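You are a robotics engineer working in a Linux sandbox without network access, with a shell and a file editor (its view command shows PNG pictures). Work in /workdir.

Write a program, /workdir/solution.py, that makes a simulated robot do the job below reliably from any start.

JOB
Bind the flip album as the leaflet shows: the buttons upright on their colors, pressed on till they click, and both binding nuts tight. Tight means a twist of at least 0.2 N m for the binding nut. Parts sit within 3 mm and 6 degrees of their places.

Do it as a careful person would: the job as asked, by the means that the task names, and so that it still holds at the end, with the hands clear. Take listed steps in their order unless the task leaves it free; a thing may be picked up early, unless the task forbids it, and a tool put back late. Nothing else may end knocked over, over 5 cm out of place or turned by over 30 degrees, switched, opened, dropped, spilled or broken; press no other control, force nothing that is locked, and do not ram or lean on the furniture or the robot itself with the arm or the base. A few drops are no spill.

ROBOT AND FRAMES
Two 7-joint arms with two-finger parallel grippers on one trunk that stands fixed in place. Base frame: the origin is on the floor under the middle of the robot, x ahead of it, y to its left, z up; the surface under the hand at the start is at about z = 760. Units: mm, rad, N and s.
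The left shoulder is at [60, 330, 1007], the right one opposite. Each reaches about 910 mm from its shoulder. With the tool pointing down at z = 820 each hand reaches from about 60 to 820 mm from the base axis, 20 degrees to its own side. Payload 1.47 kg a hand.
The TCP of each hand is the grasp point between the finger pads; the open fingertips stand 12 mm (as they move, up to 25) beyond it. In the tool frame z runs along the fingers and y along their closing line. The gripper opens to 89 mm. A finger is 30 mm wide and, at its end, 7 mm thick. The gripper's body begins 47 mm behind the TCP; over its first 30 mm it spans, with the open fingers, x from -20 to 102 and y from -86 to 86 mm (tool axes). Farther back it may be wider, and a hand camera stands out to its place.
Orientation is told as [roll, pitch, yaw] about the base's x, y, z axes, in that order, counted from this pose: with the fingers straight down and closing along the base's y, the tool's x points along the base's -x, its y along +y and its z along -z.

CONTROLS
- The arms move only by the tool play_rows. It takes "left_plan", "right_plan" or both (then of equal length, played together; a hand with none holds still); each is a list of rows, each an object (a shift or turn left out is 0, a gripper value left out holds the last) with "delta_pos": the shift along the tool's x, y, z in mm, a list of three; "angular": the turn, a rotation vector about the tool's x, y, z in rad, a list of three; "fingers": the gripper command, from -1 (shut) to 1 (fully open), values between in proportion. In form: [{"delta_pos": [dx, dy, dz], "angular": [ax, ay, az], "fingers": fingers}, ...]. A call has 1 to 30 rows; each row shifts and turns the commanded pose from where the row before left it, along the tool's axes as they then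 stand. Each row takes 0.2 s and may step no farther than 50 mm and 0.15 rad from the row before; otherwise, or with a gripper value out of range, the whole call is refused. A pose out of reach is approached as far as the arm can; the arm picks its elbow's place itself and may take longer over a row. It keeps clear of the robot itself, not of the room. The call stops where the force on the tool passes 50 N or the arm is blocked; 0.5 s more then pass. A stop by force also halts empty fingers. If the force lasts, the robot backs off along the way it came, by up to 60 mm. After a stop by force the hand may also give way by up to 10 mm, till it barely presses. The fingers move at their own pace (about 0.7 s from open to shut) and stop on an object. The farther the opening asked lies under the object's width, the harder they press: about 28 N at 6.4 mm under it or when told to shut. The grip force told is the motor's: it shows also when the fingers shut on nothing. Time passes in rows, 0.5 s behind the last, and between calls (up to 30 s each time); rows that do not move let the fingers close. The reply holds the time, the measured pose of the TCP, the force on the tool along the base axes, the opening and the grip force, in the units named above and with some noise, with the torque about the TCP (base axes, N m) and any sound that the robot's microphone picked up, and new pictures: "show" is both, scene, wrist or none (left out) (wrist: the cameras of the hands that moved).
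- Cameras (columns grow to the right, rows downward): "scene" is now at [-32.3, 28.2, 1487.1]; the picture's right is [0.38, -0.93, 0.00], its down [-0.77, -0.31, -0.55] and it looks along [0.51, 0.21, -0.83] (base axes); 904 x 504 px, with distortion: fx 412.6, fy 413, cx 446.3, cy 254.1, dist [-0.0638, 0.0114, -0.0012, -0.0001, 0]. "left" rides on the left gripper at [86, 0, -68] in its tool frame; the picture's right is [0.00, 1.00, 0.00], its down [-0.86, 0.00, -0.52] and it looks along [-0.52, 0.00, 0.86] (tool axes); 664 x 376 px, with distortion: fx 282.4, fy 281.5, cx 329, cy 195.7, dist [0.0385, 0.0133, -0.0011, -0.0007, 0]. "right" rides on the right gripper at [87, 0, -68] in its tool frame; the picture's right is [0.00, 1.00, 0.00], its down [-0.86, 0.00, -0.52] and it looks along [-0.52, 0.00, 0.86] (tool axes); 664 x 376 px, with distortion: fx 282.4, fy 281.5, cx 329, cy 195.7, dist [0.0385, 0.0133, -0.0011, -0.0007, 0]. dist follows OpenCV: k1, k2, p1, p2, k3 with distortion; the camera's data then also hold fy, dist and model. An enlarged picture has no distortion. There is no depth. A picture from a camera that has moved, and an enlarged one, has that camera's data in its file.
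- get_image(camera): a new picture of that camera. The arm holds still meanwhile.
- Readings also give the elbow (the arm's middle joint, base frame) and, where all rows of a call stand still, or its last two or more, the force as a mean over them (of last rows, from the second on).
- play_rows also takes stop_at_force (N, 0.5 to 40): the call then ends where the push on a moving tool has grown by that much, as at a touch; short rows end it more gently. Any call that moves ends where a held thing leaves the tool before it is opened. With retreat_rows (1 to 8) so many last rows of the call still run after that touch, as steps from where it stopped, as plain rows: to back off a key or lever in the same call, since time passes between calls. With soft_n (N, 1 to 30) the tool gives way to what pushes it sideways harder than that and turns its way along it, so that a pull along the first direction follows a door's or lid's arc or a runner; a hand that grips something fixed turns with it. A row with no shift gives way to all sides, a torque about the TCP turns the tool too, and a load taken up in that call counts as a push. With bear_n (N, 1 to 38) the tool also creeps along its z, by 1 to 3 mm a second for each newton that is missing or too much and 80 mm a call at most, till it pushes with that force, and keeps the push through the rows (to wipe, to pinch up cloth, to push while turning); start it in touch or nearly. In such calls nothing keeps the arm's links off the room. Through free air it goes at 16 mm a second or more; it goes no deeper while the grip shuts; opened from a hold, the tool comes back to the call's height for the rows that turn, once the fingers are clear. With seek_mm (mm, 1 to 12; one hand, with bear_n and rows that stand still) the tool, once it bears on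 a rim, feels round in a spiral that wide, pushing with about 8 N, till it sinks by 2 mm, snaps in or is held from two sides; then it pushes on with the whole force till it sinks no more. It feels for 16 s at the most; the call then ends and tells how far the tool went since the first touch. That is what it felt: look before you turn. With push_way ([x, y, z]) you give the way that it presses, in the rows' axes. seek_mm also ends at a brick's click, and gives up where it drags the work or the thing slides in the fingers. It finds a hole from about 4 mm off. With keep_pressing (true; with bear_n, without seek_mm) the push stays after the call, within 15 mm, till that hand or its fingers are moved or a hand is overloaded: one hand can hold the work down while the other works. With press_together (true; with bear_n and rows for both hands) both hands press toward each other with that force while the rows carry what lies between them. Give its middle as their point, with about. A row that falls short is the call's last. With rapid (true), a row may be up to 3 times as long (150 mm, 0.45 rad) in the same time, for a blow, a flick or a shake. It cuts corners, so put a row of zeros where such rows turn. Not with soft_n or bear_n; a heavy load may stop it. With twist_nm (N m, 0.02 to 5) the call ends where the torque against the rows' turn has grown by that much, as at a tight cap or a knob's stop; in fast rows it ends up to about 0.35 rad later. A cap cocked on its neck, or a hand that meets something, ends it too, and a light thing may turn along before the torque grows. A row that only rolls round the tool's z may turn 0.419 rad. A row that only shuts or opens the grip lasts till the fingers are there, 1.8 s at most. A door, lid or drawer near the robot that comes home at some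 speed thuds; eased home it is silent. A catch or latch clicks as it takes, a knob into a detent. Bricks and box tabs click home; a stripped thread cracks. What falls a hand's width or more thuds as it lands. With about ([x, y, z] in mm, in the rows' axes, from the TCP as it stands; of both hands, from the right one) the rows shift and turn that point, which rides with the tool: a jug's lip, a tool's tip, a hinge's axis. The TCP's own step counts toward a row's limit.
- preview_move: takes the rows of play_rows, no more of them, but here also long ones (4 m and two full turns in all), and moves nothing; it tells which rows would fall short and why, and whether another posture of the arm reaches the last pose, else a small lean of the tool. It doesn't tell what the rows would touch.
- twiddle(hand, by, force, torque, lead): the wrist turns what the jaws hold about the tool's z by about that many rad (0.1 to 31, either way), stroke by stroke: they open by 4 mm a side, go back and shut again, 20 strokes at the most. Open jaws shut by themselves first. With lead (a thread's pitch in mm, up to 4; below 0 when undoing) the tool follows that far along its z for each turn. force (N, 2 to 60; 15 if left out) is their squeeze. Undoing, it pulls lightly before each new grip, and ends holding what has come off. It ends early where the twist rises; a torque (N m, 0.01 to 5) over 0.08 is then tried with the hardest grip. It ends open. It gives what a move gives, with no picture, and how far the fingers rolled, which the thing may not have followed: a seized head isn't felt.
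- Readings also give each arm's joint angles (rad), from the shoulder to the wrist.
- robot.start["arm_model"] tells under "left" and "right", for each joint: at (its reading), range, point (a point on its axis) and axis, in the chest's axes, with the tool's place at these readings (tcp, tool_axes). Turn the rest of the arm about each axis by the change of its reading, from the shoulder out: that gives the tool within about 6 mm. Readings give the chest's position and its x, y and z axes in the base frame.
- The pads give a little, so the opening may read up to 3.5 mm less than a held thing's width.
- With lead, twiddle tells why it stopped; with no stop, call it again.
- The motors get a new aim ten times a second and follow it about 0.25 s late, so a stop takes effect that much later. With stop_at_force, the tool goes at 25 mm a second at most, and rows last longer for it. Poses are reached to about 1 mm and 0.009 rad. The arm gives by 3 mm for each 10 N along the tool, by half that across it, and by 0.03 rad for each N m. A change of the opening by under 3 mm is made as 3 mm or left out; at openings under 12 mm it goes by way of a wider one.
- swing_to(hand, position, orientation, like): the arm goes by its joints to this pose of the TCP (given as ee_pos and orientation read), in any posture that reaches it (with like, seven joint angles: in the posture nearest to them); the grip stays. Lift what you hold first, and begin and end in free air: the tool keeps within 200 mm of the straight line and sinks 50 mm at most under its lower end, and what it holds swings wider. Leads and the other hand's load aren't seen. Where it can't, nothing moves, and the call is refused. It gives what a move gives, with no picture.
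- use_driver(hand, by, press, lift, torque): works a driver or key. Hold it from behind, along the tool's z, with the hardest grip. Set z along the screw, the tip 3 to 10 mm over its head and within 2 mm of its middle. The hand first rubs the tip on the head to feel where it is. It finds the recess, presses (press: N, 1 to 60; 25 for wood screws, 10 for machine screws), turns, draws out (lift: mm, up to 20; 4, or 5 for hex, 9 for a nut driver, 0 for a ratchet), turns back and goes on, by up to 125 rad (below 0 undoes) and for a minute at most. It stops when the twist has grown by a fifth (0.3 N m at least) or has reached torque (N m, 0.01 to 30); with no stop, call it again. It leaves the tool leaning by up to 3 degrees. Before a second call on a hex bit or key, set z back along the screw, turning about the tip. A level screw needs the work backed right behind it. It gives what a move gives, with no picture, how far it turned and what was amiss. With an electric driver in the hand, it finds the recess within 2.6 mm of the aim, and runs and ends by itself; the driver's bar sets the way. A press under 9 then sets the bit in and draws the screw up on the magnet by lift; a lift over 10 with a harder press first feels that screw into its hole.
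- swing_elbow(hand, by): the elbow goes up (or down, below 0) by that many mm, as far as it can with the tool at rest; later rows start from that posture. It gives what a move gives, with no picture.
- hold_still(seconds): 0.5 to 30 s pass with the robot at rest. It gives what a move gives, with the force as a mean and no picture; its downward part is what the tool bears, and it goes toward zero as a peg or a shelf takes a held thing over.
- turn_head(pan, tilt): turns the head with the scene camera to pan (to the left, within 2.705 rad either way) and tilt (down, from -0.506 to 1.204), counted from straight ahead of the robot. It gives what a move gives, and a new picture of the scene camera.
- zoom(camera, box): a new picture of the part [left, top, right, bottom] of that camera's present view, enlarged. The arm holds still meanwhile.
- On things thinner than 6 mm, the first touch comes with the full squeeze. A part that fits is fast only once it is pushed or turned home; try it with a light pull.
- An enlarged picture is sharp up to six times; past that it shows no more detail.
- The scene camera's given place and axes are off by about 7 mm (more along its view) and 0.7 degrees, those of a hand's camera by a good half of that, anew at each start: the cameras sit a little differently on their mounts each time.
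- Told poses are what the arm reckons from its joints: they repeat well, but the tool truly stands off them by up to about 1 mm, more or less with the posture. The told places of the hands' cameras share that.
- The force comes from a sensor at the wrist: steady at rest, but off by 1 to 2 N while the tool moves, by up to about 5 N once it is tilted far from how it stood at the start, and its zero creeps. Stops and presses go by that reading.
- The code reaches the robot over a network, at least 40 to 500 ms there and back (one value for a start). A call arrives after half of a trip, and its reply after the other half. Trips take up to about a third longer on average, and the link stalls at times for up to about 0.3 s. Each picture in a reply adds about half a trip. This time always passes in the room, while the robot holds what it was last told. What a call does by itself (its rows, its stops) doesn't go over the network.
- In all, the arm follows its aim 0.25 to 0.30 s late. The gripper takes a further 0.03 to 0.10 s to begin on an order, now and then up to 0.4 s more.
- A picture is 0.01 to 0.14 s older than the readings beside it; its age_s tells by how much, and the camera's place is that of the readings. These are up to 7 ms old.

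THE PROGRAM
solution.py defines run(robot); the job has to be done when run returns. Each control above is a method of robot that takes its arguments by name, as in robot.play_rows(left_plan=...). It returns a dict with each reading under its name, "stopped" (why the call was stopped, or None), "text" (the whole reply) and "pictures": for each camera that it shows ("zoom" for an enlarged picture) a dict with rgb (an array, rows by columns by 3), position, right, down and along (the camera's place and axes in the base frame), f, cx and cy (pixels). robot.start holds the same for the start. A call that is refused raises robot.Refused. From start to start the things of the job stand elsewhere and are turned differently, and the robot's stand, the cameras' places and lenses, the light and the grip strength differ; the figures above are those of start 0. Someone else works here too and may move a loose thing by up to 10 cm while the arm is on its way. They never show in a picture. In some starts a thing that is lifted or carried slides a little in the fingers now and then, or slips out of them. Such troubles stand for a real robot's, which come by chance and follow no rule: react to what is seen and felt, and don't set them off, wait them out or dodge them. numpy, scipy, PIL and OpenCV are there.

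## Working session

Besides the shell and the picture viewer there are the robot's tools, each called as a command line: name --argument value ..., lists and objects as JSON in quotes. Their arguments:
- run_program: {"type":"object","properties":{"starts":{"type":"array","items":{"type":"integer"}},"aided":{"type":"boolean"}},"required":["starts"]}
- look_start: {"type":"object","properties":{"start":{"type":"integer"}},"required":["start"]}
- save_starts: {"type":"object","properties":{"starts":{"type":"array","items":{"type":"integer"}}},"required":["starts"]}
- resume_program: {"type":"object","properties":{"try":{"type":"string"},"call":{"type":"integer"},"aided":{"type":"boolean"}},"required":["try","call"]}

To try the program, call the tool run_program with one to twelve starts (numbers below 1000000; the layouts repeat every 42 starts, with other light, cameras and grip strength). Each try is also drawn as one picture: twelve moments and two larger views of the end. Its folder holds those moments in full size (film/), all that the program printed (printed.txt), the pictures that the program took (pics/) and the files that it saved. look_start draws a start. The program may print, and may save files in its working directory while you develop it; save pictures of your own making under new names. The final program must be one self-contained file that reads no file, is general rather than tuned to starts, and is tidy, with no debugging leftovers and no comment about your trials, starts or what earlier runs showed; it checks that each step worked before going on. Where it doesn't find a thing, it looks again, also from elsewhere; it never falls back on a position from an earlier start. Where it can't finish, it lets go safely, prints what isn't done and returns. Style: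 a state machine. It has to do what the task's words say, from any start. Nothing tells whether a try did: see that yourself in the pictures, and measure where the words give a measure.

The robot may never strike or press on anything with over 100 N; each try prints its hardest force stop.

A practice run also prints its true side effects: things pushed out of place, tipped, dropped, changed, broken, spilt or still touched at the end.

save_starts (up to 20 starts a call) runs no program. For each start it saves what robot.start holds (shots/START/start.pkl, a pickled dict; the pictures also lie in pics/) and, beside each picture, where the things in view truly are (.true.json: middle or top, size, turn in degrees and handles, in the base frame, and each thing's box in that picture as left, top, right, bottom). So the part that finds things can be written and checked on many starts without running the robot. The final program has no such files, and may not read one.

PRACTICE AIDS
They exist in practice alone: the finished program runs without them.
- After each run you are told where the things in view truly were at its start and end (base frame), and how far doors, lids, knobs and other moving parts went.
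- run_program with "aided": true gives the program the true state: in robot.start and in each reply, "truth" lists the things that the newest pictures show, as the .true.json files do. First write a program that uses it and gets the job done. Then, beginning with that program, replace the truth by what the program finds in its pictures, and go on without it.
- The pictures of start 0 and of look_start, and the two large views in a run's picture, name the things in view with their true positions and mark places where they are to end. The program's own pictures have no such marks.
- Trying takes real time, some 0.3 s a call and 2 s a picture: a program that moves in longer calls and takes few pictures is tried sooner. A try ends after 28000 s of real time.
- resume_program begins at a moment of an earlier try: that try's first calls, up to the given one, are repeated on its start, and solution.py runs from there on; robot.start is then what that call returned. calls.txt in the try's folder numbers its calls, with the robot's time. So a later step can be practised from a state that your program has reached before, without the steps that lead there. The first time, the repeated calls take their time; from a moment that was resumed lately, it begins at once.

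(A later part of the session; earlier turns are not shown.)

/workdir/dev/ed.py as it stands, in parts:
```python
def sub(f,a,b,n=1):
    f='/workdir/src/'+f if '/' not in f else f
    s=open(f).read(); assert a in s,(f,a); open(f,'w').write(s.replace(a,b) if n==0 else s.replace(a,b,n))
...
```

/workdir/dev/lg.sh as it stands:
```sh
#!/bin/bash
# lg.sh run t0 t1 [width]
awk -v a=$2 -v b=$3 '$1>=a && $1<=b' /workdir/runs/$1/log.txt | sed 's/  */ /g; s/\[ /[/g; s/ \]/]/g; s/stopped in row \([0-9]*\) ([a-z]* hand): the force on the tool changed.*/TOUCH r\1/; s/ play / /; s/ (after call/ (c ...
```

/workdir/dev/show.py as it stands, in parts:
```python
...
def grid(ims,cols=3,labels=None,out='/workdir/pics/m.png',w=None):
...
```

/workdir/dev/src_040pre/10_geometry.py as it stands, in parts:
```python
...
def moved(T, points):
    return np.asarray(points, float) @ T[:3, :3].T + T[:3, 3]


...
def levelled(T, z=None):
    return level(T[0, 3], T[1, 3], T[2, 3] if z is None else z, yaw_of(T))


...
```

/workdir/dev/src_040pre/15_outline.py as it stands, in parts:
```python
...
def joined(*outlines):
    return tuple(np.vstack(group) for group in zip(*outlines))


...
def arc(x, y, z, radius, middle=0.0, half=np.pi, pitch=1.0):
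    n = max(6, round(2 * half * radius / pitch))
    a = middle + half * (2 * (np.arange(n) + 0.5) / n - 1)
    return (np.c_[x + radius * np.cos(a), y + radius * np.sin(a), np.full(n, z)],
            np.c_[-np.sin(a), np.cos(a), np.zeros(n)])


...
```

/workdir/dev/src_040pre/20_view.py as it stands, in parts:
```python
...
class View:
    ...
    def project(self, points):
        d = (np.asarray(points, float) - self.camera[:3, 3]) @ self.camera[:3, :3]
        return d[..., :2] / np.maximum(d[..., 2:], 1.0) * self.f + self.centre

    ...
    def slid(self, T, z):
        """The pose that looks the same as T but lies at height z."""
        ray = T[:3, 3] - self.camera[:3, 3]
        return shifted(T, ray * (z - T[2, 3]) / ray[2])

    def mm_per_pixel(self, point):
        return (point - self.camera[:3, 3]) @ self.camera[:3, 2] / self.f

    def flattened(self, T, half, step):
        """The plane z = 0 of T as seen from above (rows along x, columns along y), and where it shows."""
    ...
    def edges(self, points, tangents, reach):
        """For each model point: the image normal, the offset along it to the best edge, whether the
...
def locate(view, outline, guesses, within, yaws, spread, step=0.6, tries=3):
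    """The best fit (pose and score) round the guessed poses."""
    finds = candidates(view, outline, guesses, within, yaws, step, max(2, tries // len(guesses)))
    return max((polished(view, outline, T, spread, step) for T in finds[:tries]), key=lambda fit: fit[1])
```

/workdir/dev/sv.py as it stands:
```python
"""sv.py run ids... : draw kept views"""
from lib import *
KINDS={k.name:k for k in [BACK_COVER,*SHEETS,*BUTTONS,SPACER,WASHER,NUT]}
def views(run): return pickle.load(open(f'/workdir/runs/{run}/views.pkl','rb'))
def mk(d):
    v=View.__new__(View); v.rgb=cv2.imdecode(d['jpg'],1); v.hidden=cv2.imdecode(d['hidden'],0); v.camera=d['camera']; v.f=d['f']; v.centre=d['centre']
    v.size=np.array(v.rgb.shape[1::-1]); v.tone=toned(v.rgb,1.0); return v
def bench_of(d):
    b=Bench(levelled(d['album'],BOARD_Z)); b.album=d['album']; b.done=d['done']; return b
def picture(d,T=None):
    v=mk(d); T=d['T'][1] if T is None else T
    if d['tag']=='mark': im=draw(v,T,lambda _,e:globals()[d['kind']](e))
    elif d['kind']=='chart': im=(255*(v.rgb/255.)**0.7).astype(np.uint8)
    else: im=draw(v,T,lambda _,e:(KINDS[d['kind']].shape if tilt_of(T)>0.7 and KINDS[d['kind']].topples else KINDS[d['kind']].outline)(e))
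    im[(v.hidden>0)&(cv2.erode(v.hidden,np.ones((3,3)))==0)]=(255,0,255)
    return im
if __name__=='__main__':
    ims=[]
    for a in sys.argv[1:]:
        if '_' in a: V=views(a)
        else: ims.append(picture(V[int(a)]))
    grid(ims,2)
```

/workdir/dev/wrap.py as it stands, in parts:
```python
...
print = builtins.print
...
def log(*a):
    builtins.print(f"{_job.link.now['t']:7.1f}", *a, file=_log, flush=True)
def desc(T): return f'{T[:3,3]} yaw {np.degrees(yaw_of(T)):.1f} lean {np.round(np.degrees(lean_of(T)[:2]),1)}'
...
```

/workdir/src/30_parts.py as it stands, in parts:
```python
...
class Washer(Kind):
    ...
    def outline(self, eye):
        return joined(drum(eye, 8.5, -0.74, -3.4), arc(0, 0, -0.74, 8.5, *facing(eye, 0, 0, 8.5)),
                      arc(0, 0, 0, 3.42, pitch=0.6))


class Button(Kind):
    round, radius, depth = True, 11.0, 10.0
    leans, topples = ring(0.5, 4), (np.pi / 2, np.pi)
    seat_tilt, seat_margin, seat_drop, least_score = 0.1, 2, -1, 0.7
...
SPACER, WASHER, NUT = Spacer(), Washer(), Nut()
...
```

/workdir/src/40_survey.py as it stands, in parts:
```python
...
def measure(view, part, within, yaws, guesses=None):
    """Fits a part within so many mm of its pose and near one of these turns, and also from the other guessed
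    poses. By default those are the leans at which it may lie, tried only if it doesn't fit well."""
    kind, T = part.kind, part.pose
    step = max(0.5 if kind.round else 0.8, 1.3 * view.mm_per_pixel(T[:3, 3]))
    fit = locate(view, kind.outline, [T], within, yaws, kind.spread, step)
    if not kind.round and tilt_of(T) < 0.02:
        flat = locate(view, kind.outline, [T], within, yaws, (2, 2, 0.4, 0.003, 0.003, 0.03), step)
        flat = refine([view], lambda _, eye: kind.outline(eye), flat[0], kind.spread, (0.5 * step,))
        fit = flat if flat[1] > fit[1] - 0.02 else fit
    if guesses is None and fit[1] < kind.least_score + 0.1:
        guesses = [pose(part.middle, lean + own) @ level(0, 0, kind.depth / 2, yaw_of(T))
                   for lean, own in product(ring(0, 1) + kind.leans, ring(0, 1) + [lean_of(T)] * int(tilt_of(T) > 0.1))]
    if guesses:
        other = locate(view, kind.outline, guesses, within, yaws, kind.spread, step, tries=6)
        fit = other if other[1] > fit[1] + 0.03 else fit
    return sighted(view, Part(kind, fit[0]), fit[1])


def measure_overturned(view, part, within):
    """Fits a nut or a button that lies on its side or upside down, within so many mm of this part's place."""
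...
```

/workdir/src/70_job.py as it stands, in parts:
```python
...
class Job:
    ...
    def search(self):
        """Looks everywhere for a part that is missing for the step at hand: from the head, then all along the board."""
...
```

```bash
cd /workdir; dev/lg.sh 040_start50 1140 1500 230 | grep -v ' c[0-9]* \|CHOOSE\|RECOVER' | head -60; dev/lg.sh 040_start53 815 1000 200 | grep -v ' c[0-9]* \|CHOOSE\|RECOVER' | head -30;  dev/lg.sh 040_start53 1235 1410 200 | grep -v ' c[0-9]* \|CHOOSE\|RECOVER' | head -40; cd dev;  OMP_NUM_THREADS=1 python sv.py 040_start51 106 107 110 111
```

```text
 1140.8 CARRY step 14 (c 526)
 1140.8 DROP washer 3 of 18
 1142.9 !! SETBACK the washer slipped out of the fingers
 1144.3 SEEK step 14 (c 528)
 1150.9 sightings#110 1 of 1 missing []
 1150.9 washer 0.81 [-59.94 13.49 -11.67] yaw 0.3 lean [-18.9 -5.1] tilt 20
 1150.9 LOOK step 14 (c 530)
 1156.4 measure#111 washer 0.76 shift [-0.56 4.58 13.57] tilt 5 [413.68 246.33 767.99] yaw -0.2 lean [-4.8 -0.8] | err [-1.3 0.18 -1.8] true yaw 148.0 tilt 180
 1156.4 plan washer right DRAG gap 0 w 10.0 G [0.02 -6. 24.81] yaw 0.2 lean [0. 0.] tool [413.65 240.87 794.3] yaw 0.0 lean [0. 0.] goal [421.3 265.35 769.6] yaw -0.2 lean [0. 0.] cpu 6.3
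 1156.4 LOOK step 14 (c 533)
 1186.2 measure#112 washer 0.65 shift [5.27 -1.41 -9.44] tilt 18 [418.38 245.6 759.96] yaw -0.1 lean [-4.8 -17.5] | err [3.92 -0.55 -9.75] true yaw 148.0 tilt 180
 1186.2 LOOK step 14 (c 544)
 1193.6 measure#113 washer 0.69 shift [-0.46 0. -0.25] tilt 18 [417.94 245.63 759.72] yaw -0.3 lean [-5.5 -16.7] | err [3.46 -0.54 -10.] true yaw 148.0 tilt 180
 1193.6 !! SETBACK there is no way to pick up the washer
 1193.6 SEEK step 14 (c 546)
 1207.0 sightings#114 1 of 1 missing []
 1207.0 washer 0.89 [-60.66 18.94 -7.17] yaw 0.1 lean [5.2 11.2] tilt 12
 1207.0 plan washer left BIND gap 6 w 17 G [0. 0. 21.66] yaw 180.0 lean [0. 0.] tool [416.11 246.6 791.24] yaw 179.9 lean [0. 0.] goal [492.43 270.12 824.2] yaw 0.2 lean [0. 0.] cpu 0.8
 1207.0 LOOK step 14 (c 548)
 1224.3 measure#115 washer 0.70 shift [-3.28 -0.72 -4.04] tilt 18 [413.37 245.84 765.46] yaw -0.3 lean [1.4 17.5] | err [-2.17 -0.12 -4.26] true yaw 148.0 tilt 180
 1224.3 plan washer left RELAY gap 12 w 17 G [0.65 -0. 22.97] yaw 180.0 lean [-0. -17.2] tool [423.16 245.43 793.16] yaw 179.5 lean [1.3 0.3] goal [544. 228.3 771.46] yaw -0.2 lean [0. 0.] cpu 1.7
 1224.3 PICK step 14 (c 553)
 1231.2 !! SETBACK the fingers met something over the washer
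 1232.9 LOOK step 14 (c 556)
 1235.4 measure#116 washer 0.73 shift [-2.23 0.21 -5.67] tilt 16 [413.38 246.19 765.8] yaw -0.2 lean [1.3 16.3] | err [-2.13 0.23 -3.93] true yaw 148.0 tilt 180
 1235.4 plan washer left RELAY gap 12 w 17 G [0.65 -0. 22.97] yaw 180.0 lean [-0. -17.2] tool [422.4 245.78 793.15] yaw 179.6 lean [1.2 -0.9] goal [544. 228.3 771.46] yaw -0.2 lean [0. 0.] cpu 1.8
 1235.4 PICK step 14 (c 558)
 1245.1 !! SETBACK the fingers met something over the washer
 1247.1 LOOK step 14 (c 561)
 1249.7 measure#117 washer 0.73 shift [-1.14 -0.44 -5.06] tilt 17 [414.19 245.84 766.23] yaw -0.2 lean [1.1 16.7] | err [-1.33 -0.13 -3.49] true yaw 148.0 tilt 180
 1249.7 plan washer left RELAY gap 12 w 17 G [0.65 -0. 22.97] yaw 180.0 lean [-0. -17.2] tool [423.27 245.46 793.29] yaw 179.7 lean [1.1 -0.5] goal [544. 228.3 771.46] yaw -0.2 lean [0. 0.] cpu 1.7
 1249.7 PICK step 14 (c 563)
 1259.1 !! SETBACK the fingers met something over the washer
 1260.9 LOOK step 14 (c 566)
 1263.5 measure#118 washer 0.74 shift [-2.7 0.32 -5.84] tilt 17 [413.34 246.38 765.63] yaw 0.4 lean [-3.8 16.7] | err [-2.18 0.27 -4.09] true yaw 148.0 tilt 180
 1263.5 plan washer right DRAG gap 0 w 10.0 G [-16.41 -10.13 22.86] yaw -0.4 lean [3.6 -16.7] tool [406.4 237.85 798.58] yaw -0.0 lean [0. 0.] goal [433.88 254.1 769.6] yaw 0.4 lean [0. 0.] cpu 1.0
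 1263.5 LOOK step 14 (c 568)
 1282.8 measure#119 washer 0.59 shift [4.26 -1.31 -10.92] tilt 18 [418.61 245.17 760.46] yaw 1.2 lean [-4.9 -17.6] | err [4.15 -0.98 -9.25] true yaw 148.0 tilt 180
 1292.3 measure#120 washer 0.60 shift [0.11 0.22 -4.69] tilt 15 [415.23 246.14 766.71] yaw -1.6 lean [13.2 7.7] | err [-0.01 0.55 -3.03] true yaw 148.0 tilt 180
 1292.3 plan washer right DRAG gap 0 w 10.0 G [-3.89 0.57 27.17] yaw 1.6 lean [-13. -8.] tool [415.23 238.91 798.34] yaw -0.0 lean [0. -0.] goal [423.12 262.98 769.6] yaw -1.6 lean [0. 0.] cpu 2.6
 1292.3 DRAG step 14 (c 576)
 1315.1 plan washer left BIND gap 6 w 17 G [-8. 0. 21.66] yaw 180.0 lean [0. 0.] tool [415.12 263.19 791.26] yaw 178.4 lean [0. 0.] goal [492.43 270.12 824.2] yaw -119.8 lean [0. 0.] cpu 0.9
 1315.1 LOOK step 14 (c 582)
 1330.2 measure#121 washer 0.72 shift [-2.41 -0.78 -3.59] tilt 18 [421.13 261.84 765.93] yaw 0.6 lean [11.3 13.6] | err [-1.29 0.19 -3.79] true yaw 148.0 tilt 180
 1330.2 plan washer left DRAG gap 0 w 10.0 G [-10.56 9.7 23.45] yaw 179.4 lean [-11.5 -13.5] tool [418.36 265.48 798.37] yaw 180.0 lean [0. -0.] goal [423.02 280.89 769.6] yaw 0.6 lean [0. 0.] cpu 3.8
 1330.2 DRAG step 14 (c 587)
 1348.3 plan washer left BIND gap 6 w 17 G [-7.73 2.07 21.66] yaw 165.0 lean [0. 0.] tool [415.27 282.88 791.26] yaw 165.6 lean [0. 0.] goal [492.43 270.12 824.2] yaw -104.8 lean [0. 0.] cpu 0.7
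 1348.3 LOOK step 14 (c 592)
 1351.0 measure#122 washer 0.66 shift [-2.24 -0.93 -4.35] tilt 17 [421.08 279.53 765.17] yaw 2.1 lean [13.8 9.6] | err [-2.21 -0.04 -4.55] true yaw 148.0 tilt 180
 1351.0 plan washer left DRAG gap 0 w 10.0 G [-8.31 10.94 23.06] yaw 177.9 lean [-14.2 -9.1] tool [418.71 283.21 797.71] yaw 180.0 lean [0. 0.] goal [423.25 298.54 769.6] yaw 2.1 lean [0. 0.] cpu 3.7
 1351.0 DRAG step 14 (c 594)
 1368.2 plan washer left BIND gap 12 w 17 G [-6.93 4. 21.66] yaw 150.0 lean [0. 0.] tool [416.18 302.29 791.26] yaw 152.1 lean [0. 0.] goal [492.43 270.12 824.2] yaw -89.8 lean [0. 0.] cpu 0.6
 1368.2 LOOK step 14 (c 599)
 1370.8 measure#123 washer 0.60 shift [-3.61 0.18 -10.57] tilt 0 [419.64 298.72 759.03] yaw 2.1 lean [0. 0.] | err [-4.36 0.72 -10.77] true yaw 147.0 tilt 180
 1370.8 !! SETBACK there is no way to pick up the washer
 1370.8 SEEK step 14 (c 601)
 1379.4 sightings#124 1 of 1 missing []
 1379.4 washer 0.77 [-51.23 71.79 -11.39] yaw -1.5 lean [10.8 3.9] tilt 11
 1379.4 LOOK step 14 (c 603)
 1383.0 measure#125 washer 0.58 shift [-0.89 0.79 5.41] tilt 0 [422.11 301.23 760.02] yaw -1.7 lean [0.4 0.2] | err [-1.9 3.25 -9.78] true yaw 147.0 tilt 180
 816.7 CARRY step 12 (c 433)
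 816.7 DROP cat button 6 of 15
 819.2 !! SETBACK the cat button slipped out of the fingers
 820.1 SEEK step 12 (c 435)
 825.0 sightings#88 0 of 1 missing ['cat button']
 831.7 sightings#89 0 of 1 missing ['cat button']
 831.7 SEARCH step 12 (c 439)
 841.5 sightings#90 0 of 1 missing ['cat button']
 853.0 sightings#94 0 of 1 missing ['cat button']
 855.6 sightings#95 0 of 1 missing ['cat button']
 858.0 sightings#96 0 of 1 missing ['cat button']
 861.4 sightings#97 0 of 1 missing ['cat button']
 864.5 sightings#98 0 of 1 missing ['cat button']
 867.0 sightings#99 0 of 1 missing ['cat button']
 883.6 sightings#100 0 of 1 missing ['cat button']
 883.6 !! SETBACK the cat button is nowhere to be seen
 883.6 plan cat button right BIND gap 12 w 22 G [-0. -1.87 18.35] yaw 90.0 lean [4.6 -0.] tool [297.55 131.31 791.1] yaw 179.0 lean [0.3 -20.5] goal [412.68 164.19 830.7] yaw 0.0 lean [0. 0.] cpu 0.0
 883.6 SEARCH step 12 (c 464)
 887.5 sightings#101 0 of 1 missing ['cat button']
 898.9 sightings#105 0 of 1 missing ['cat button']
 901.4 sightings#106 0 of 1 missing ['cat button']
 903.8 sightings#107 0 of 1 missing ['cat button']
 907.2 sightings#108 1 of 1 missing []
 907.2 cat button 0.70 [-105.38 -53.9 8.54] yaw -32.7 lean [45.7 71.1] tilt 85
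 907.2 plan cat button left RELAY gap 12 w 22 G [-21.18 -5.67 -5.] yaw -165.0 lean [23.3 -86.9] tool [312.2 125.73 797.39] yaw 147.9 lean [9.8 -12.6] goal [505.6 164.17 776.97] yaw 59.9 lean [-86.9 23
 907.2 LOOK step 12 (c 480)
 913.4 measure#109 cat button 0.84 shift [0.21 -0.2 0.03] tilt 84 [321.39 126.56 776.87] yaw -32.3 lean [44.8 70.9] | err [0.18 -0.78 -0.66] true yaw -117.0 tilt 95
 913.4 plan cat button left RELAY gap 12 w 22 G [-21.18 -5.67 -5.] yaw -165.0 lean [23.3 -86.9] tool [312.23 125.62 797.39] yaw 148.5 lean [9.5 -13.1] goal [505.6 164.17 776.97] yaw 59.9 lean [-86.9 2
 913.4 PICK step 12 (c 482)
 927.6 CARRY step 12 (c 488)
 1236.9 CARRY step 14 (c 618)
 1236.9 DROP washer 6 of 8
 1239.4 !! SETBACK the washer slipped out of the fingers
 1239.4 SEEK step 14 (c 619)
 1246.4 sightings#128 0 of 1 missing ['washer']
 1252.7 sightings#129 0 of 1 missing ['washer']
 1252.7 SEARCH step 14 (c 623)
 1258.5 sightings#130 0 of 1 missing ['washer']
 1269.8 sightings#134 0 of 1 missing ['washer']
 1272.6 sightings#135 0 of 1 missing ['washer']
 1275.3 sightings#136 0 of 1 missing ['washer']
 1278.0 sightings#137 0 of 1 missing ['washer']
 1280.7 sightings#138 0 of 1 missing ['washer']
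 1283.5 sightings#139 0 of 1 missing ['washer']
 1286.2 sightings#140 0 of 1 missing ['washer']
 1286.2 !! SETBACK the washer is nowhere to be seen
 1286.2 plan washer left BIND gap 12 w 17 G [0. 0. 18.96] yaw 30.0 lean [0. 0.] tool [345.35 149.81 797.56] yaw 29.9 lean [0. 0.] goal [445.34 219.23 824.87] yaw 135.0 lean [0. 0.] cpu 0.0
 1286.2 LOOK step 14 (c 645)
 1294.7 measure#141 washer 0.86 shift [-0.53 -0.04 -0.13] tilt 1 [344.84 149.77 778.47] yaw -0.1 lean [-0. 0.7] | err [-0.18 -0.23 0.67] true yaw -90.0 tilt 0
 1294.7 plan washer left BIND gap 12 w 17 G [0. 0. 18.96] yaw 120.0 lean [0. 0.] tool [344.79 149.75 797.56] yaw 119.9 lean [0. 0.] goal [445.34 219.23 824.87] yaw 45.0 lean [0. 0.] cpu 0.0
 1294.7 PICK step 14 (c 648)
 1309.3 CARRY step 14 (c 654)
 1311.5 ALIGN step 14 (c 655)
 1311.5 measure#142 washer 0.79 shift [0.18 -0.09 -0.17] turn [-0.52 0.13 0.01] [419.47 234.64 847.63] yaw 45.4 lean [-0.3 -0.6] | err [0.48 -0.36 -0.17] true yaw -39.0 tilt 0
 1311.5 mark#143 0.94 shift [0.74 1. -0.]
 1311.5 mark#144 0.91 shift [0.17 0.63 -0.]
 1311.5 album shift [0.2 0.54 -0.45] [425.55 179.77 781.02] yaw 0.4 lean [0. 0.]
 1311.5 INSERT step 14 (c 658)
 1320.4 SLIDE step 14 (c 662)
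 1330.6 LET_GO step 14 (c 667)
 1333.3 CHECK step 14 (c 669)
 1334.9 measure#145 washer 0.84 shift [0.72 -0.4 3.49] turn [-0.95 18.58 0.11] [445.97 219.52 827.92] yaw 0.5 lean [-1.1 18.6] | err [0.4 -0.51 0.21] true yaw -37.0 tilt 20
 1338.7 measure#146 washer 0.83 shift [0.8 0.48 4.16] turn [-2.6 18.59 -0.03] [446.06 220.4 828.58] yaw 0.4 lean [-2.7 18.6] | err [0.48 0.31 0.87] true yaw -37.0 tilt 20
 1342.5 measure#147 washer 0.84 shift [0.94 -0.42 4.15] turn [-0.33 18.25 -0.01] [446.19 219.5 828.57] yaw 0.4 lean [-0.5 18.2] | err [0.63 -0.51 0.86] true yaw -37.0 tilt 20
 1342.5 PUSH step 14 (c 675)
 1352.7 CHECK step 14 (c 679)
 1354.3 measure#148 washer 0.50 shift [0.49 -0.13 -0.25] turn [3.07 4.73 0.07] [445.74 219.79 824.18] yaw 0.5 lean [3. 4.8] | err [0.59 -0.12 -3.62] true yaw -36.0 tilt 20
 1354.3 plan washer left BIND gap 12 w 17 G [-0.23 0.31 18.87] yaw 120.0 lean [0.5 -0.] tool [344.57 150.06 797.47] yaw 119.9 lean [0.5 -0.] goal [445.34 219.23 824.87] yaw 45.0 lean [0. 0.] cpu 0.0
 1354.3 SEARCH step 15 (c 681)
 1359.5 sightings#149 0 of 1 missing ['washer']
```

View /workdir/pics/m.png

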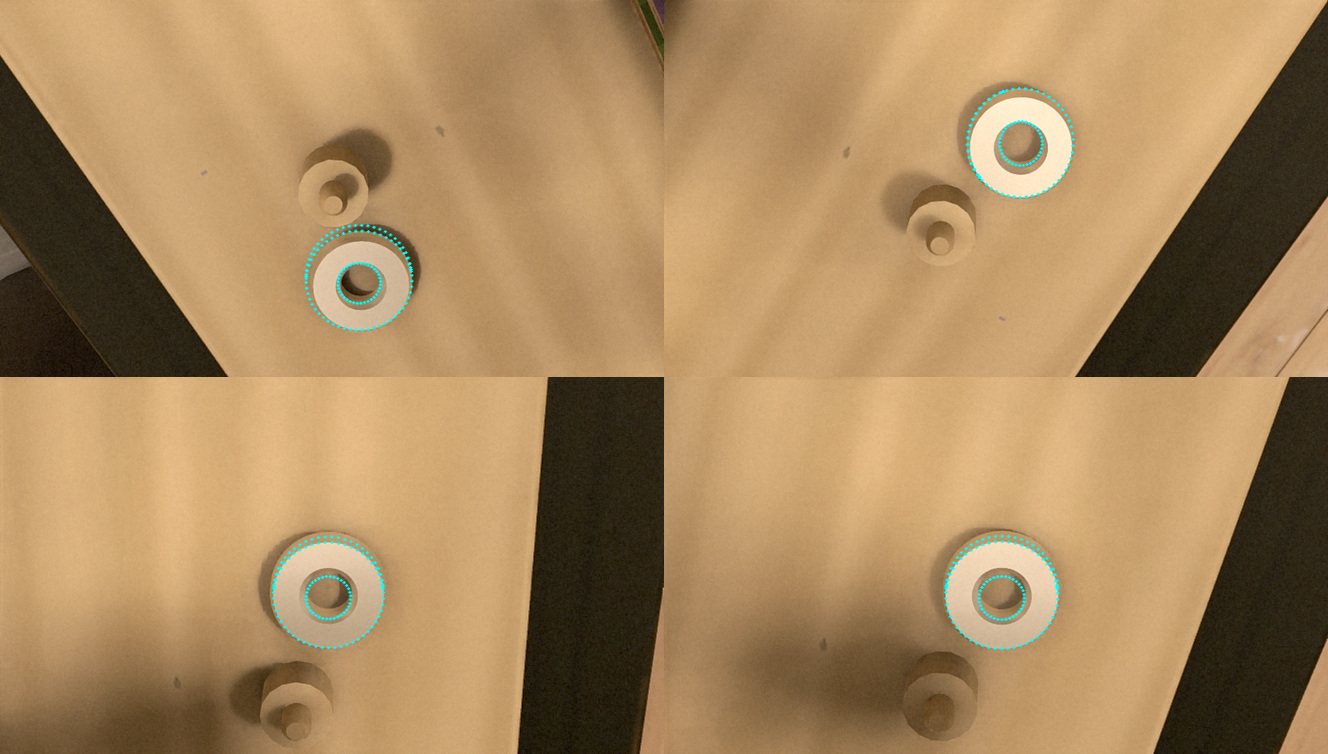

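```bash
cd /workdir; python - <<'E'
import glob,re,collections
tot=0
for d in sorted(glob.glob('runs/0*_start*')):
    try: L=open(d+'/log.txt').read().split('\n')
    except Exception: continue
    steps=[int(m[1]) for l in L for m in [re.search(r' step (-?\d+)',l)] if m]
    if not steps or max(steps)<1: continue
    tot+=1; out=[]; step=0; st=''
    for i,l in enumerate(L):
        m=re.search(r'([A-Z_]+) step (-?\d+)',l)
        if m: step=int(m[2]); st=m[1]
        m=re.search(r'SETBACK the (.*) slipped out',l)
        if m and not any('DROP' in k for k in L[max(0,i-4):i]): out.append(f'{l.split()[0]}s/{step}/{m[1]}/{st}')
        if 'is not where' in l and int(d[5:8])<39: out.append(f'(moved? {step})')
    print(d[5:], max(steps), ' '.join(out)) if out else None
print(tot, sorted({int(d.split('start')[1]) for d in glob.glob('runs/0[2-9]*_start*')}))
E
```

```text
018_start13 2 39.1s/0/spacer/PICK
018_start5 1 188.6s/1/green page/INSERT
024_start0 13 479.8s/11/ghost button/PICK
026_start13 15 613.1s/11/ghost button/CARRY
027_start5 16 (moved? 16) (moved? 16) (moved? 16)
028_start7 16 101.3s/1/green page/INSERT 301.8s/5/purple page/CARRY 722.4s/13/bat button/PICK
033_start13 17 846.3s/16/nut/CARRY 1126.0s/17/nut/CARRY (moved? 17)
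033_start4 18 (moved? 17)
034_start15 17 (moved? 17) (moved? 17) (moved? 17) (moved? 17) (moved? 17) (moved? 17) (moved? 17) (moved? 17)
034_start18 18 192.3s/3/cream page/CARRY
035_start15 18 (moved? 10) (moved? 10) (moved? 10) (moved? 10) (moved? 10) (moved? 10) (moved? 10) (moved? 10) (moved? 10) (moved? 10) (moved? 13) (moved? 13) (moved? 16) (moved? 17) (moved? 17) (moved? 17) (moved? 17) (moved? 17) (moved? 17) (moved? 17)
038_start13 18 786.2s/12/cat button/CARRY 1114.8s/16/nut/CARRY
038_start18 18 1028.1s/16/nut/CARRY
038_start43 18 430.7s/8/spacer/CARRY 1491.3s/17/nut/CARRY
038_start7 8 71.2s/0/spacer/CARRY (moved? 8) (moved? 8) (moved? 8) (moved? 8) (moved? 8) (moved? 8) (moved? 8)
039_start53 5 274.7s/5/purple page/CARRY
040_start50 18 544.9s/8/spacer/CARRY 939.9s/12/cat button/CARRY
040_start53 15 155.7s/2/spacer/CARRY 344.5s/6/spacer/CARRY
040_start7 11 541.6s/6/spacer/CARRY
62 [0, 1, 2, 3, 4, 5, 6, 7, 8, 9, 10, 11, 12, 13, 14, 15, 16, 17, 18, 19, 42, 43, 44, 45, 46, 47, 48, 49, 50, 51, 53, 59]
```

```bash
cd /workdir/dev; export OMP_NUM_THREADS=1; python sv.py 040_start53 128 129 145 88; python - <<'E'
from sv import *
V=views('040_start53')
print([(t['name'],t['centre'],t['tilt']) for t in V[128]['truth'] if 'washer' in t['name']])
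E
```

```text
[('washer', [434.0, 218.0, 823.0], 180), ('washer', [345.0, 150.0, 776.0], 0)]
```

View /workdir/pics/m.png

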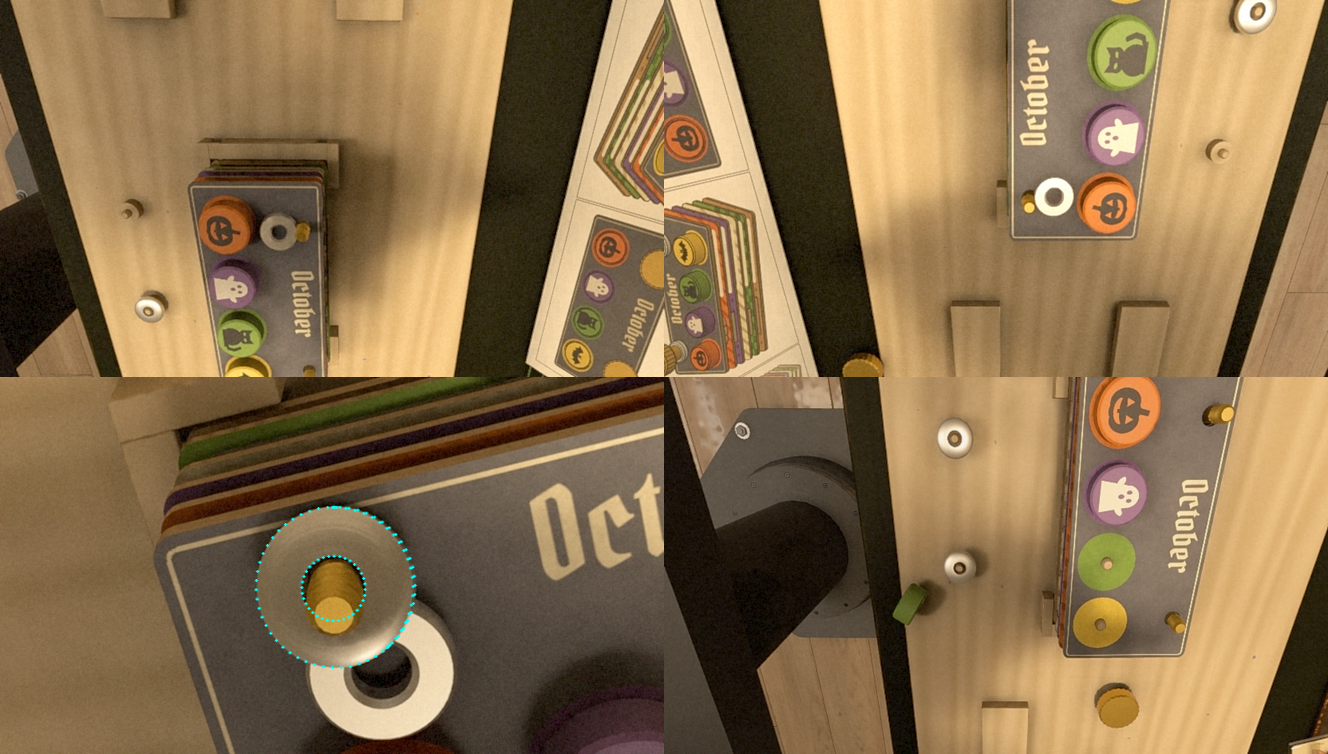

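```bash
cd /workdir/dev; export OMP_NUM_THREADS=1; cat > w1.py <<'E'
from sv import *
ims=[]
for run,ids in (('040_start51',(106,107,110,111)),('040_start50',(111,112,115,116,119,120,121,122,123,125))):
    V=views(run)
    for i in ids:
        d=V[i]; v=mk(d); T=v.slid(levelled(d['T'][1]),768.8)
        out=lambda e:joined(arc(0,0,0,8.0,pitch=0.7),arc(0,0,0,4.0,pitch=0.5))
        U,s=locate(v,out,[T],5,(0.,),(2,2,0.01,.001,.001,.001),0.3)
        r=[]
        for r0 in (8.0,4.0):
            P,t=arc(0,0,0,r0,pitch=0.3); n,off,sh,cl=v.edges(moved(U,P),t,5)
            uv=v.project(moved(U,P)); c=v.project(U[:3,3]); sg=np.sign(((uv-c)*n).sum(1))
            r.append(r0+np.median(off*sg)*v.mm_per_pixel(U[:3,3]))
        W,s2=locate(v,out,[T],5,(0.,),WASHER.spread,0.5)
        print(run,i,f'{s:.2f}',np.round(r,2),f'{s2:.2f}',desc(W))
        im=v.flattened(U,(13,13),0.08)[0]; ims.append((255*(im/255.)**0.7).astype(np.uint8))
grid(ims[:8],4)
E
python w1.py
```

```text
040_start51 106 0.56 [8.03 4.24] 0.56 [339.84 192.79 770.24] yaw 0.0 lean [ 0.39 -0.16]
040_start51 107 0.59 [8.04 4.25] 0.59 [341.35 188.7  770.08] yaw 0.8 lean [-0.29 -0.13]
040_start51 110 0.56 [8.03 4.25] 0.56 [341.24 188.87 770.  ] yaw 0.0 lean [-0.22 -0.36]
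040_start51 111 0.58 [8.03 4.25] 0.58 [341.28 189.13 769.9 ] yaw 0.0 lean [-0.2 -0.2]
040_start50 111 0.47 [8.13 3.99] 0.53 [413.75 247.39 771.99] yaw -0.2 lean [ 0.95 -1.39]
040_start50 112 0.53 [8.1  4.04] 0.65 [414.03 245.97 771.21] yaw -0.2 lean [ 2.38 -1.86]
040_start50 115 0.59 [8.05 4.24] 0.59 [414.29 245.93 770.16] yaw -0.3 lean [0.17 0.08]
040_start50 116 0.59 [8.04 4.24] 0.59 [414.04 246.23 770.  ] yaw -0.2 lean [-0.03 -0.1 ]
040_start50 119 0.53 [8.12 4.04] 0.64 [414.37 245.59 771.6 ] yaw 1.2 lean [ 1.24 -1.71]
040_start50 120 0.52 [8.08 4.21] 0.59 [415.19 245.02 771.92] yaw -1.6 lean [-0.74 -0.81]
040_start50 121 0.59 [8.06 4.26] 0.59 [421.91 261.53 770.48] yaw 0.6 lean [ 0.12 -0.06]
040_start50 122 0.59 [8.02 4.25] 0.59 [421.96 279.42 769.51] yaw 2.0 lean [0.04 0.08]
040_start50 123 0.59 [8.03 4.25] 0.59 [423.52 297.09 769.92] yaw 2.1 lean [-0.15 -0.11]
040_start50 125 0.58 [8.05 4.28] 0.58 [422.4  297.1  770.29] yaw -1.7 lean [-0.33  0.04]
```

View /workdir/pics/m.png

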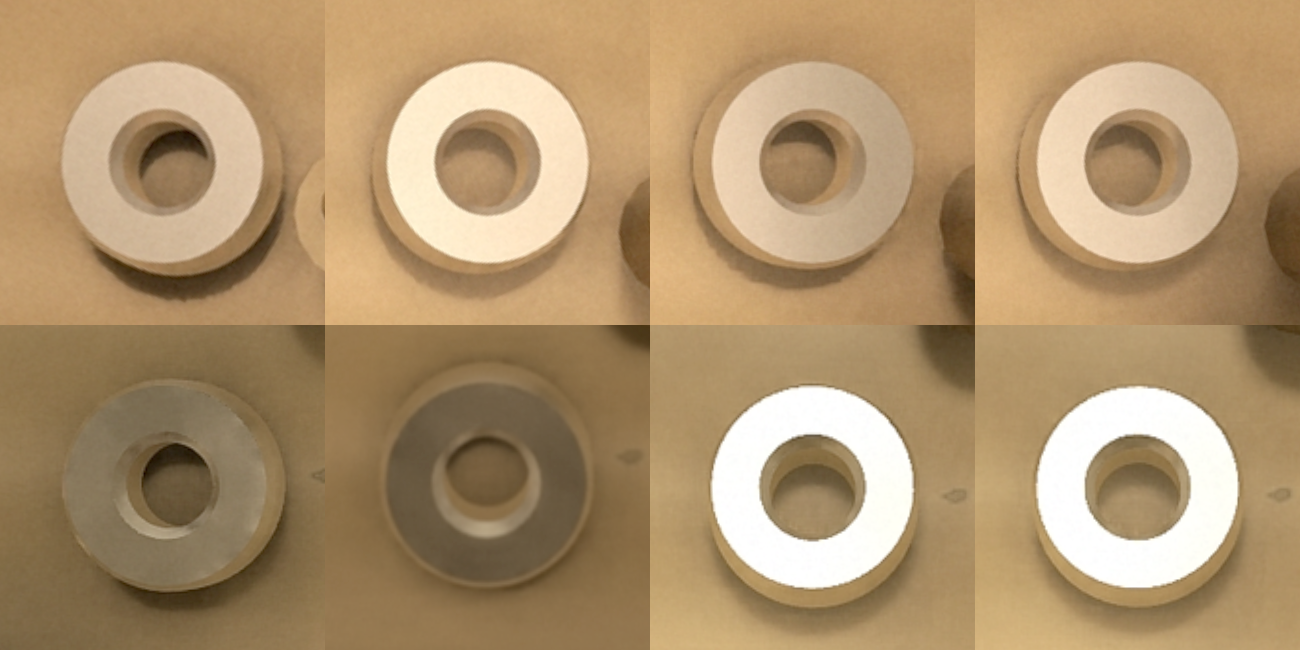

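```bash
cd /workdir; PYTHONPATH=dev python - <<'E'
from ed import *
sub('30_parts.py',"""                      arc(0, 0, 0, 3.42, pitch=0.6))
""","""                      arc(0, 0, 0, 3.42, pitch=0.6))

    def underside(self, eye):
        \"\"\"Its outline when it lies upside down, which doesn't change how it is held.\"\"\"
        return joined(arc(0, 0, 0, 8.0, pitch=0.7), arc(0, 0, 0, 4.22, pitch=0.5))
""")
sub('40_survey.py',"""        fit = other if other[1] > fit[1] + 0.03 else fit
    return sighted""","""        fit = other if other[1] > fit[1] + 0.03 else fit
    if kind is WASHER:
        other = locate(view, kind.underside, [T, *(guesses or ())], within, yaws, kind.spread, step, tries=6)
        fit = other if other[1] > fit[1] + 0.03 else fit
    return sighted""")
E
cd dev; export OMP_NUM_THREADS=1; cat > w2.py <<'E'
from sv import *
import collections
for run in sorted(glob.glob('/workdir/runs/0[34][038-9]_start*')):
    run=run.split('/')[-1]
    try: V=views(run)
    except Exception: continue
    out=[]
    for i,d in enumerate(V):
        if d['tag']!='measure' or d['kind']!='washer': continue
        v=mk(d); T=d['T'][0]
        a=locate(v,WASHER.outline,[levelled(d['T'][1])],6,(0.,),WASHER.spread,0.5,6)
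        b=locate(v,WASHER.underside,[levelled(d['T'][1])],6,(0.,),WASHER.spread,0.5,6)
        out.append(f"{a[1]:.2f}/{b[1]:.2f}"+('*' if b[1]>a[1]+0.03 else ''))
    if out: print(run,' '.join(out[:24]),flush=True)
E
timeout 550 python w2.py
```

```text
033_start11 0.77/0.34 0.78/0.53 0.81/0.48 0.78/0.48 0.73/0.41 0.78/0.52 0.81/0.62 0.81/0.48
033_start12 0.87/0.43 0.83/0.62 0.85/0.55 0.86/0.52 0.80/0.57 0.86/0.44
033_start13 0.87/0.48 0.81/0.61 0.83/0.58 0.87/0.43 0.77/0.59 0.87/0.50
033_start17 0.76/0.51 0.75/0.60 0.82/0.50 0.82/0.38 0.76/0.57 0.86/0.49
033_start3 0.82/0.39 0.79/0.59 0.72/0.57 0.85/0.55 0.83/0.51 0.72/0.60 0.86/0.49
033_start4 0.85/0.42 0.78/0.54 0.84/0.50 0.83/0.42 0.73/0.59 0.85/0.52
033_start49 0.76/0.64 0.82/0.56 0.84/0.52 0.84/0.41 0.78/0.55 0.85/0.47
033_start6 0.87/0.38 0.81/0.61 0.85/0.54 0.89/0.50 0.84/0.61 0.87/0.55
038_start10 0.77/0.53 0.84/0.61 0.86/0.54 0.78/0.36 0.83/0.63 0.84/0.51 0.85/0.51 0.83/0.52 0.84/0.52 0.85/0.50
038_start13 0.87/0.44 0.80/0.61 0.86/0.53 0.86/0.42 0.77/0.59 0.86/0.49
038_start15 0.84/0.44 0.76/0.62 0.86/0.49 0.85/0.47 0.89/0.64 0.86/0.51
038_start18 0.85/0.47 0.72/0.62 0.85/0.50 0.82/0.43 0.72/0.52 0.86/0.51
038_start42 0.85/0.48 0.76/0.59 0.88/0.49 0.83/0.43 0.73/0.54 0.85/0.52
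038_start43 0.87/0.51 0.74/0.57 0.88/0.49 0.85/0.47 0.73/0.51 0.89/0.51
038_start44 0.84/0.48 0.83/0.53 0.85/0.58 0.84/0.40 0.82/0.63 0.86/0.56
039_start48 0.86/0.45 0.82/0.50 0.81/0.47 0.50/0.45 0.47/0.45 0.35/0.30 0.30/0.30 0.32/0.27 0.36/0.31 0.31/0.25 0.29/0.27 0.47/0.42 0.33/0.51* 0.33/0.31 0.32/0.32 0.86/0.46 0.76/0.60 0.88/0.60 0.79/0.54 0.75/0.45 0.82/0.50 0.33/0.30 0.35/0.31 0.33/0.38*
039_start51 0.83/0.46 0.70/0.88* 0.12/0.09 0.10/0.10 0.63/0.93* 0.64/0.96* 0.62/0.87* 0.39/0.32 0.34/0.34 0.33/0.36* 0.40/0.33 0.33/0.35 0.35/0.34 0.37/0.32 0.37/0.33 0.31/0.29 0.37/0.36 0.88/0.45 0.78/0.64 0.86/0.48 0.61/1.00* 0.63/1.00* 0.66/0.89* 0.33/0.30
040_start45 0.77/0.49
040_start46 0.84/0.45 0.81/0.63 0.83/0.47 0.81/0.47 0.72/0.56 0.84/0.52
040_start47 0.81/0.55
040_start48 0.85/0.45 0.80/0.45 0.73/0.38 0.77/0.58 0.76/0.59 0.88/0.54 0.85/0.46 0.77/0.57 0.83/0.48
040_start50 0.86/0.52 0.79/0.72 0.63/0.82* 0.69/0.86* 0.60/1.00* 0.61/1.00* 0.65/1.00* 0.63/1.00* 0.62/0.79* 0.58/0.98* 0.62/1.00* 0.60/1.00* 0.59/1.00* 0.58/0.99* 0.64/1.00* 0.63/0.99* 0.52/0.51 0.33/0.27 0.33/0.27 0.35/0.27 0.35/0.29 0.36/0.25 0.36/0.30 0.87/0.64
040_start51 0.70/0.96* 0.60/0.99* 0.58/0.99* 0.60/0.95* 0.62/0.99* 0.34/0.42* 0.36/0.37 0.44/0.38 0.41/0.41 0.40/0.44* 0.45/0.36 0.87/0.45 0.60/1.00* 0.61/0.81* 0.73/0.50 0.39/0.41 0.40/0.33
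040_start53 0.82/0.40 0.86/0.55 0.79/0.65 0.84/0.49 0.84/0.46 0.84/0.52 0.82/0.49 0.30/0.25 0.32/0.29 0.30/0.30 0.37/0.42* 0.34/0.43* 0.29/0.32 0.25/0.26 0.31/0.27 0.34/0.32 0.33/0.31 0.29/0.34* 0.32/0.40* 0.32/0.34 0.32/0.27 0.36/0.37 0.38/0.39 0.42/0.32
```

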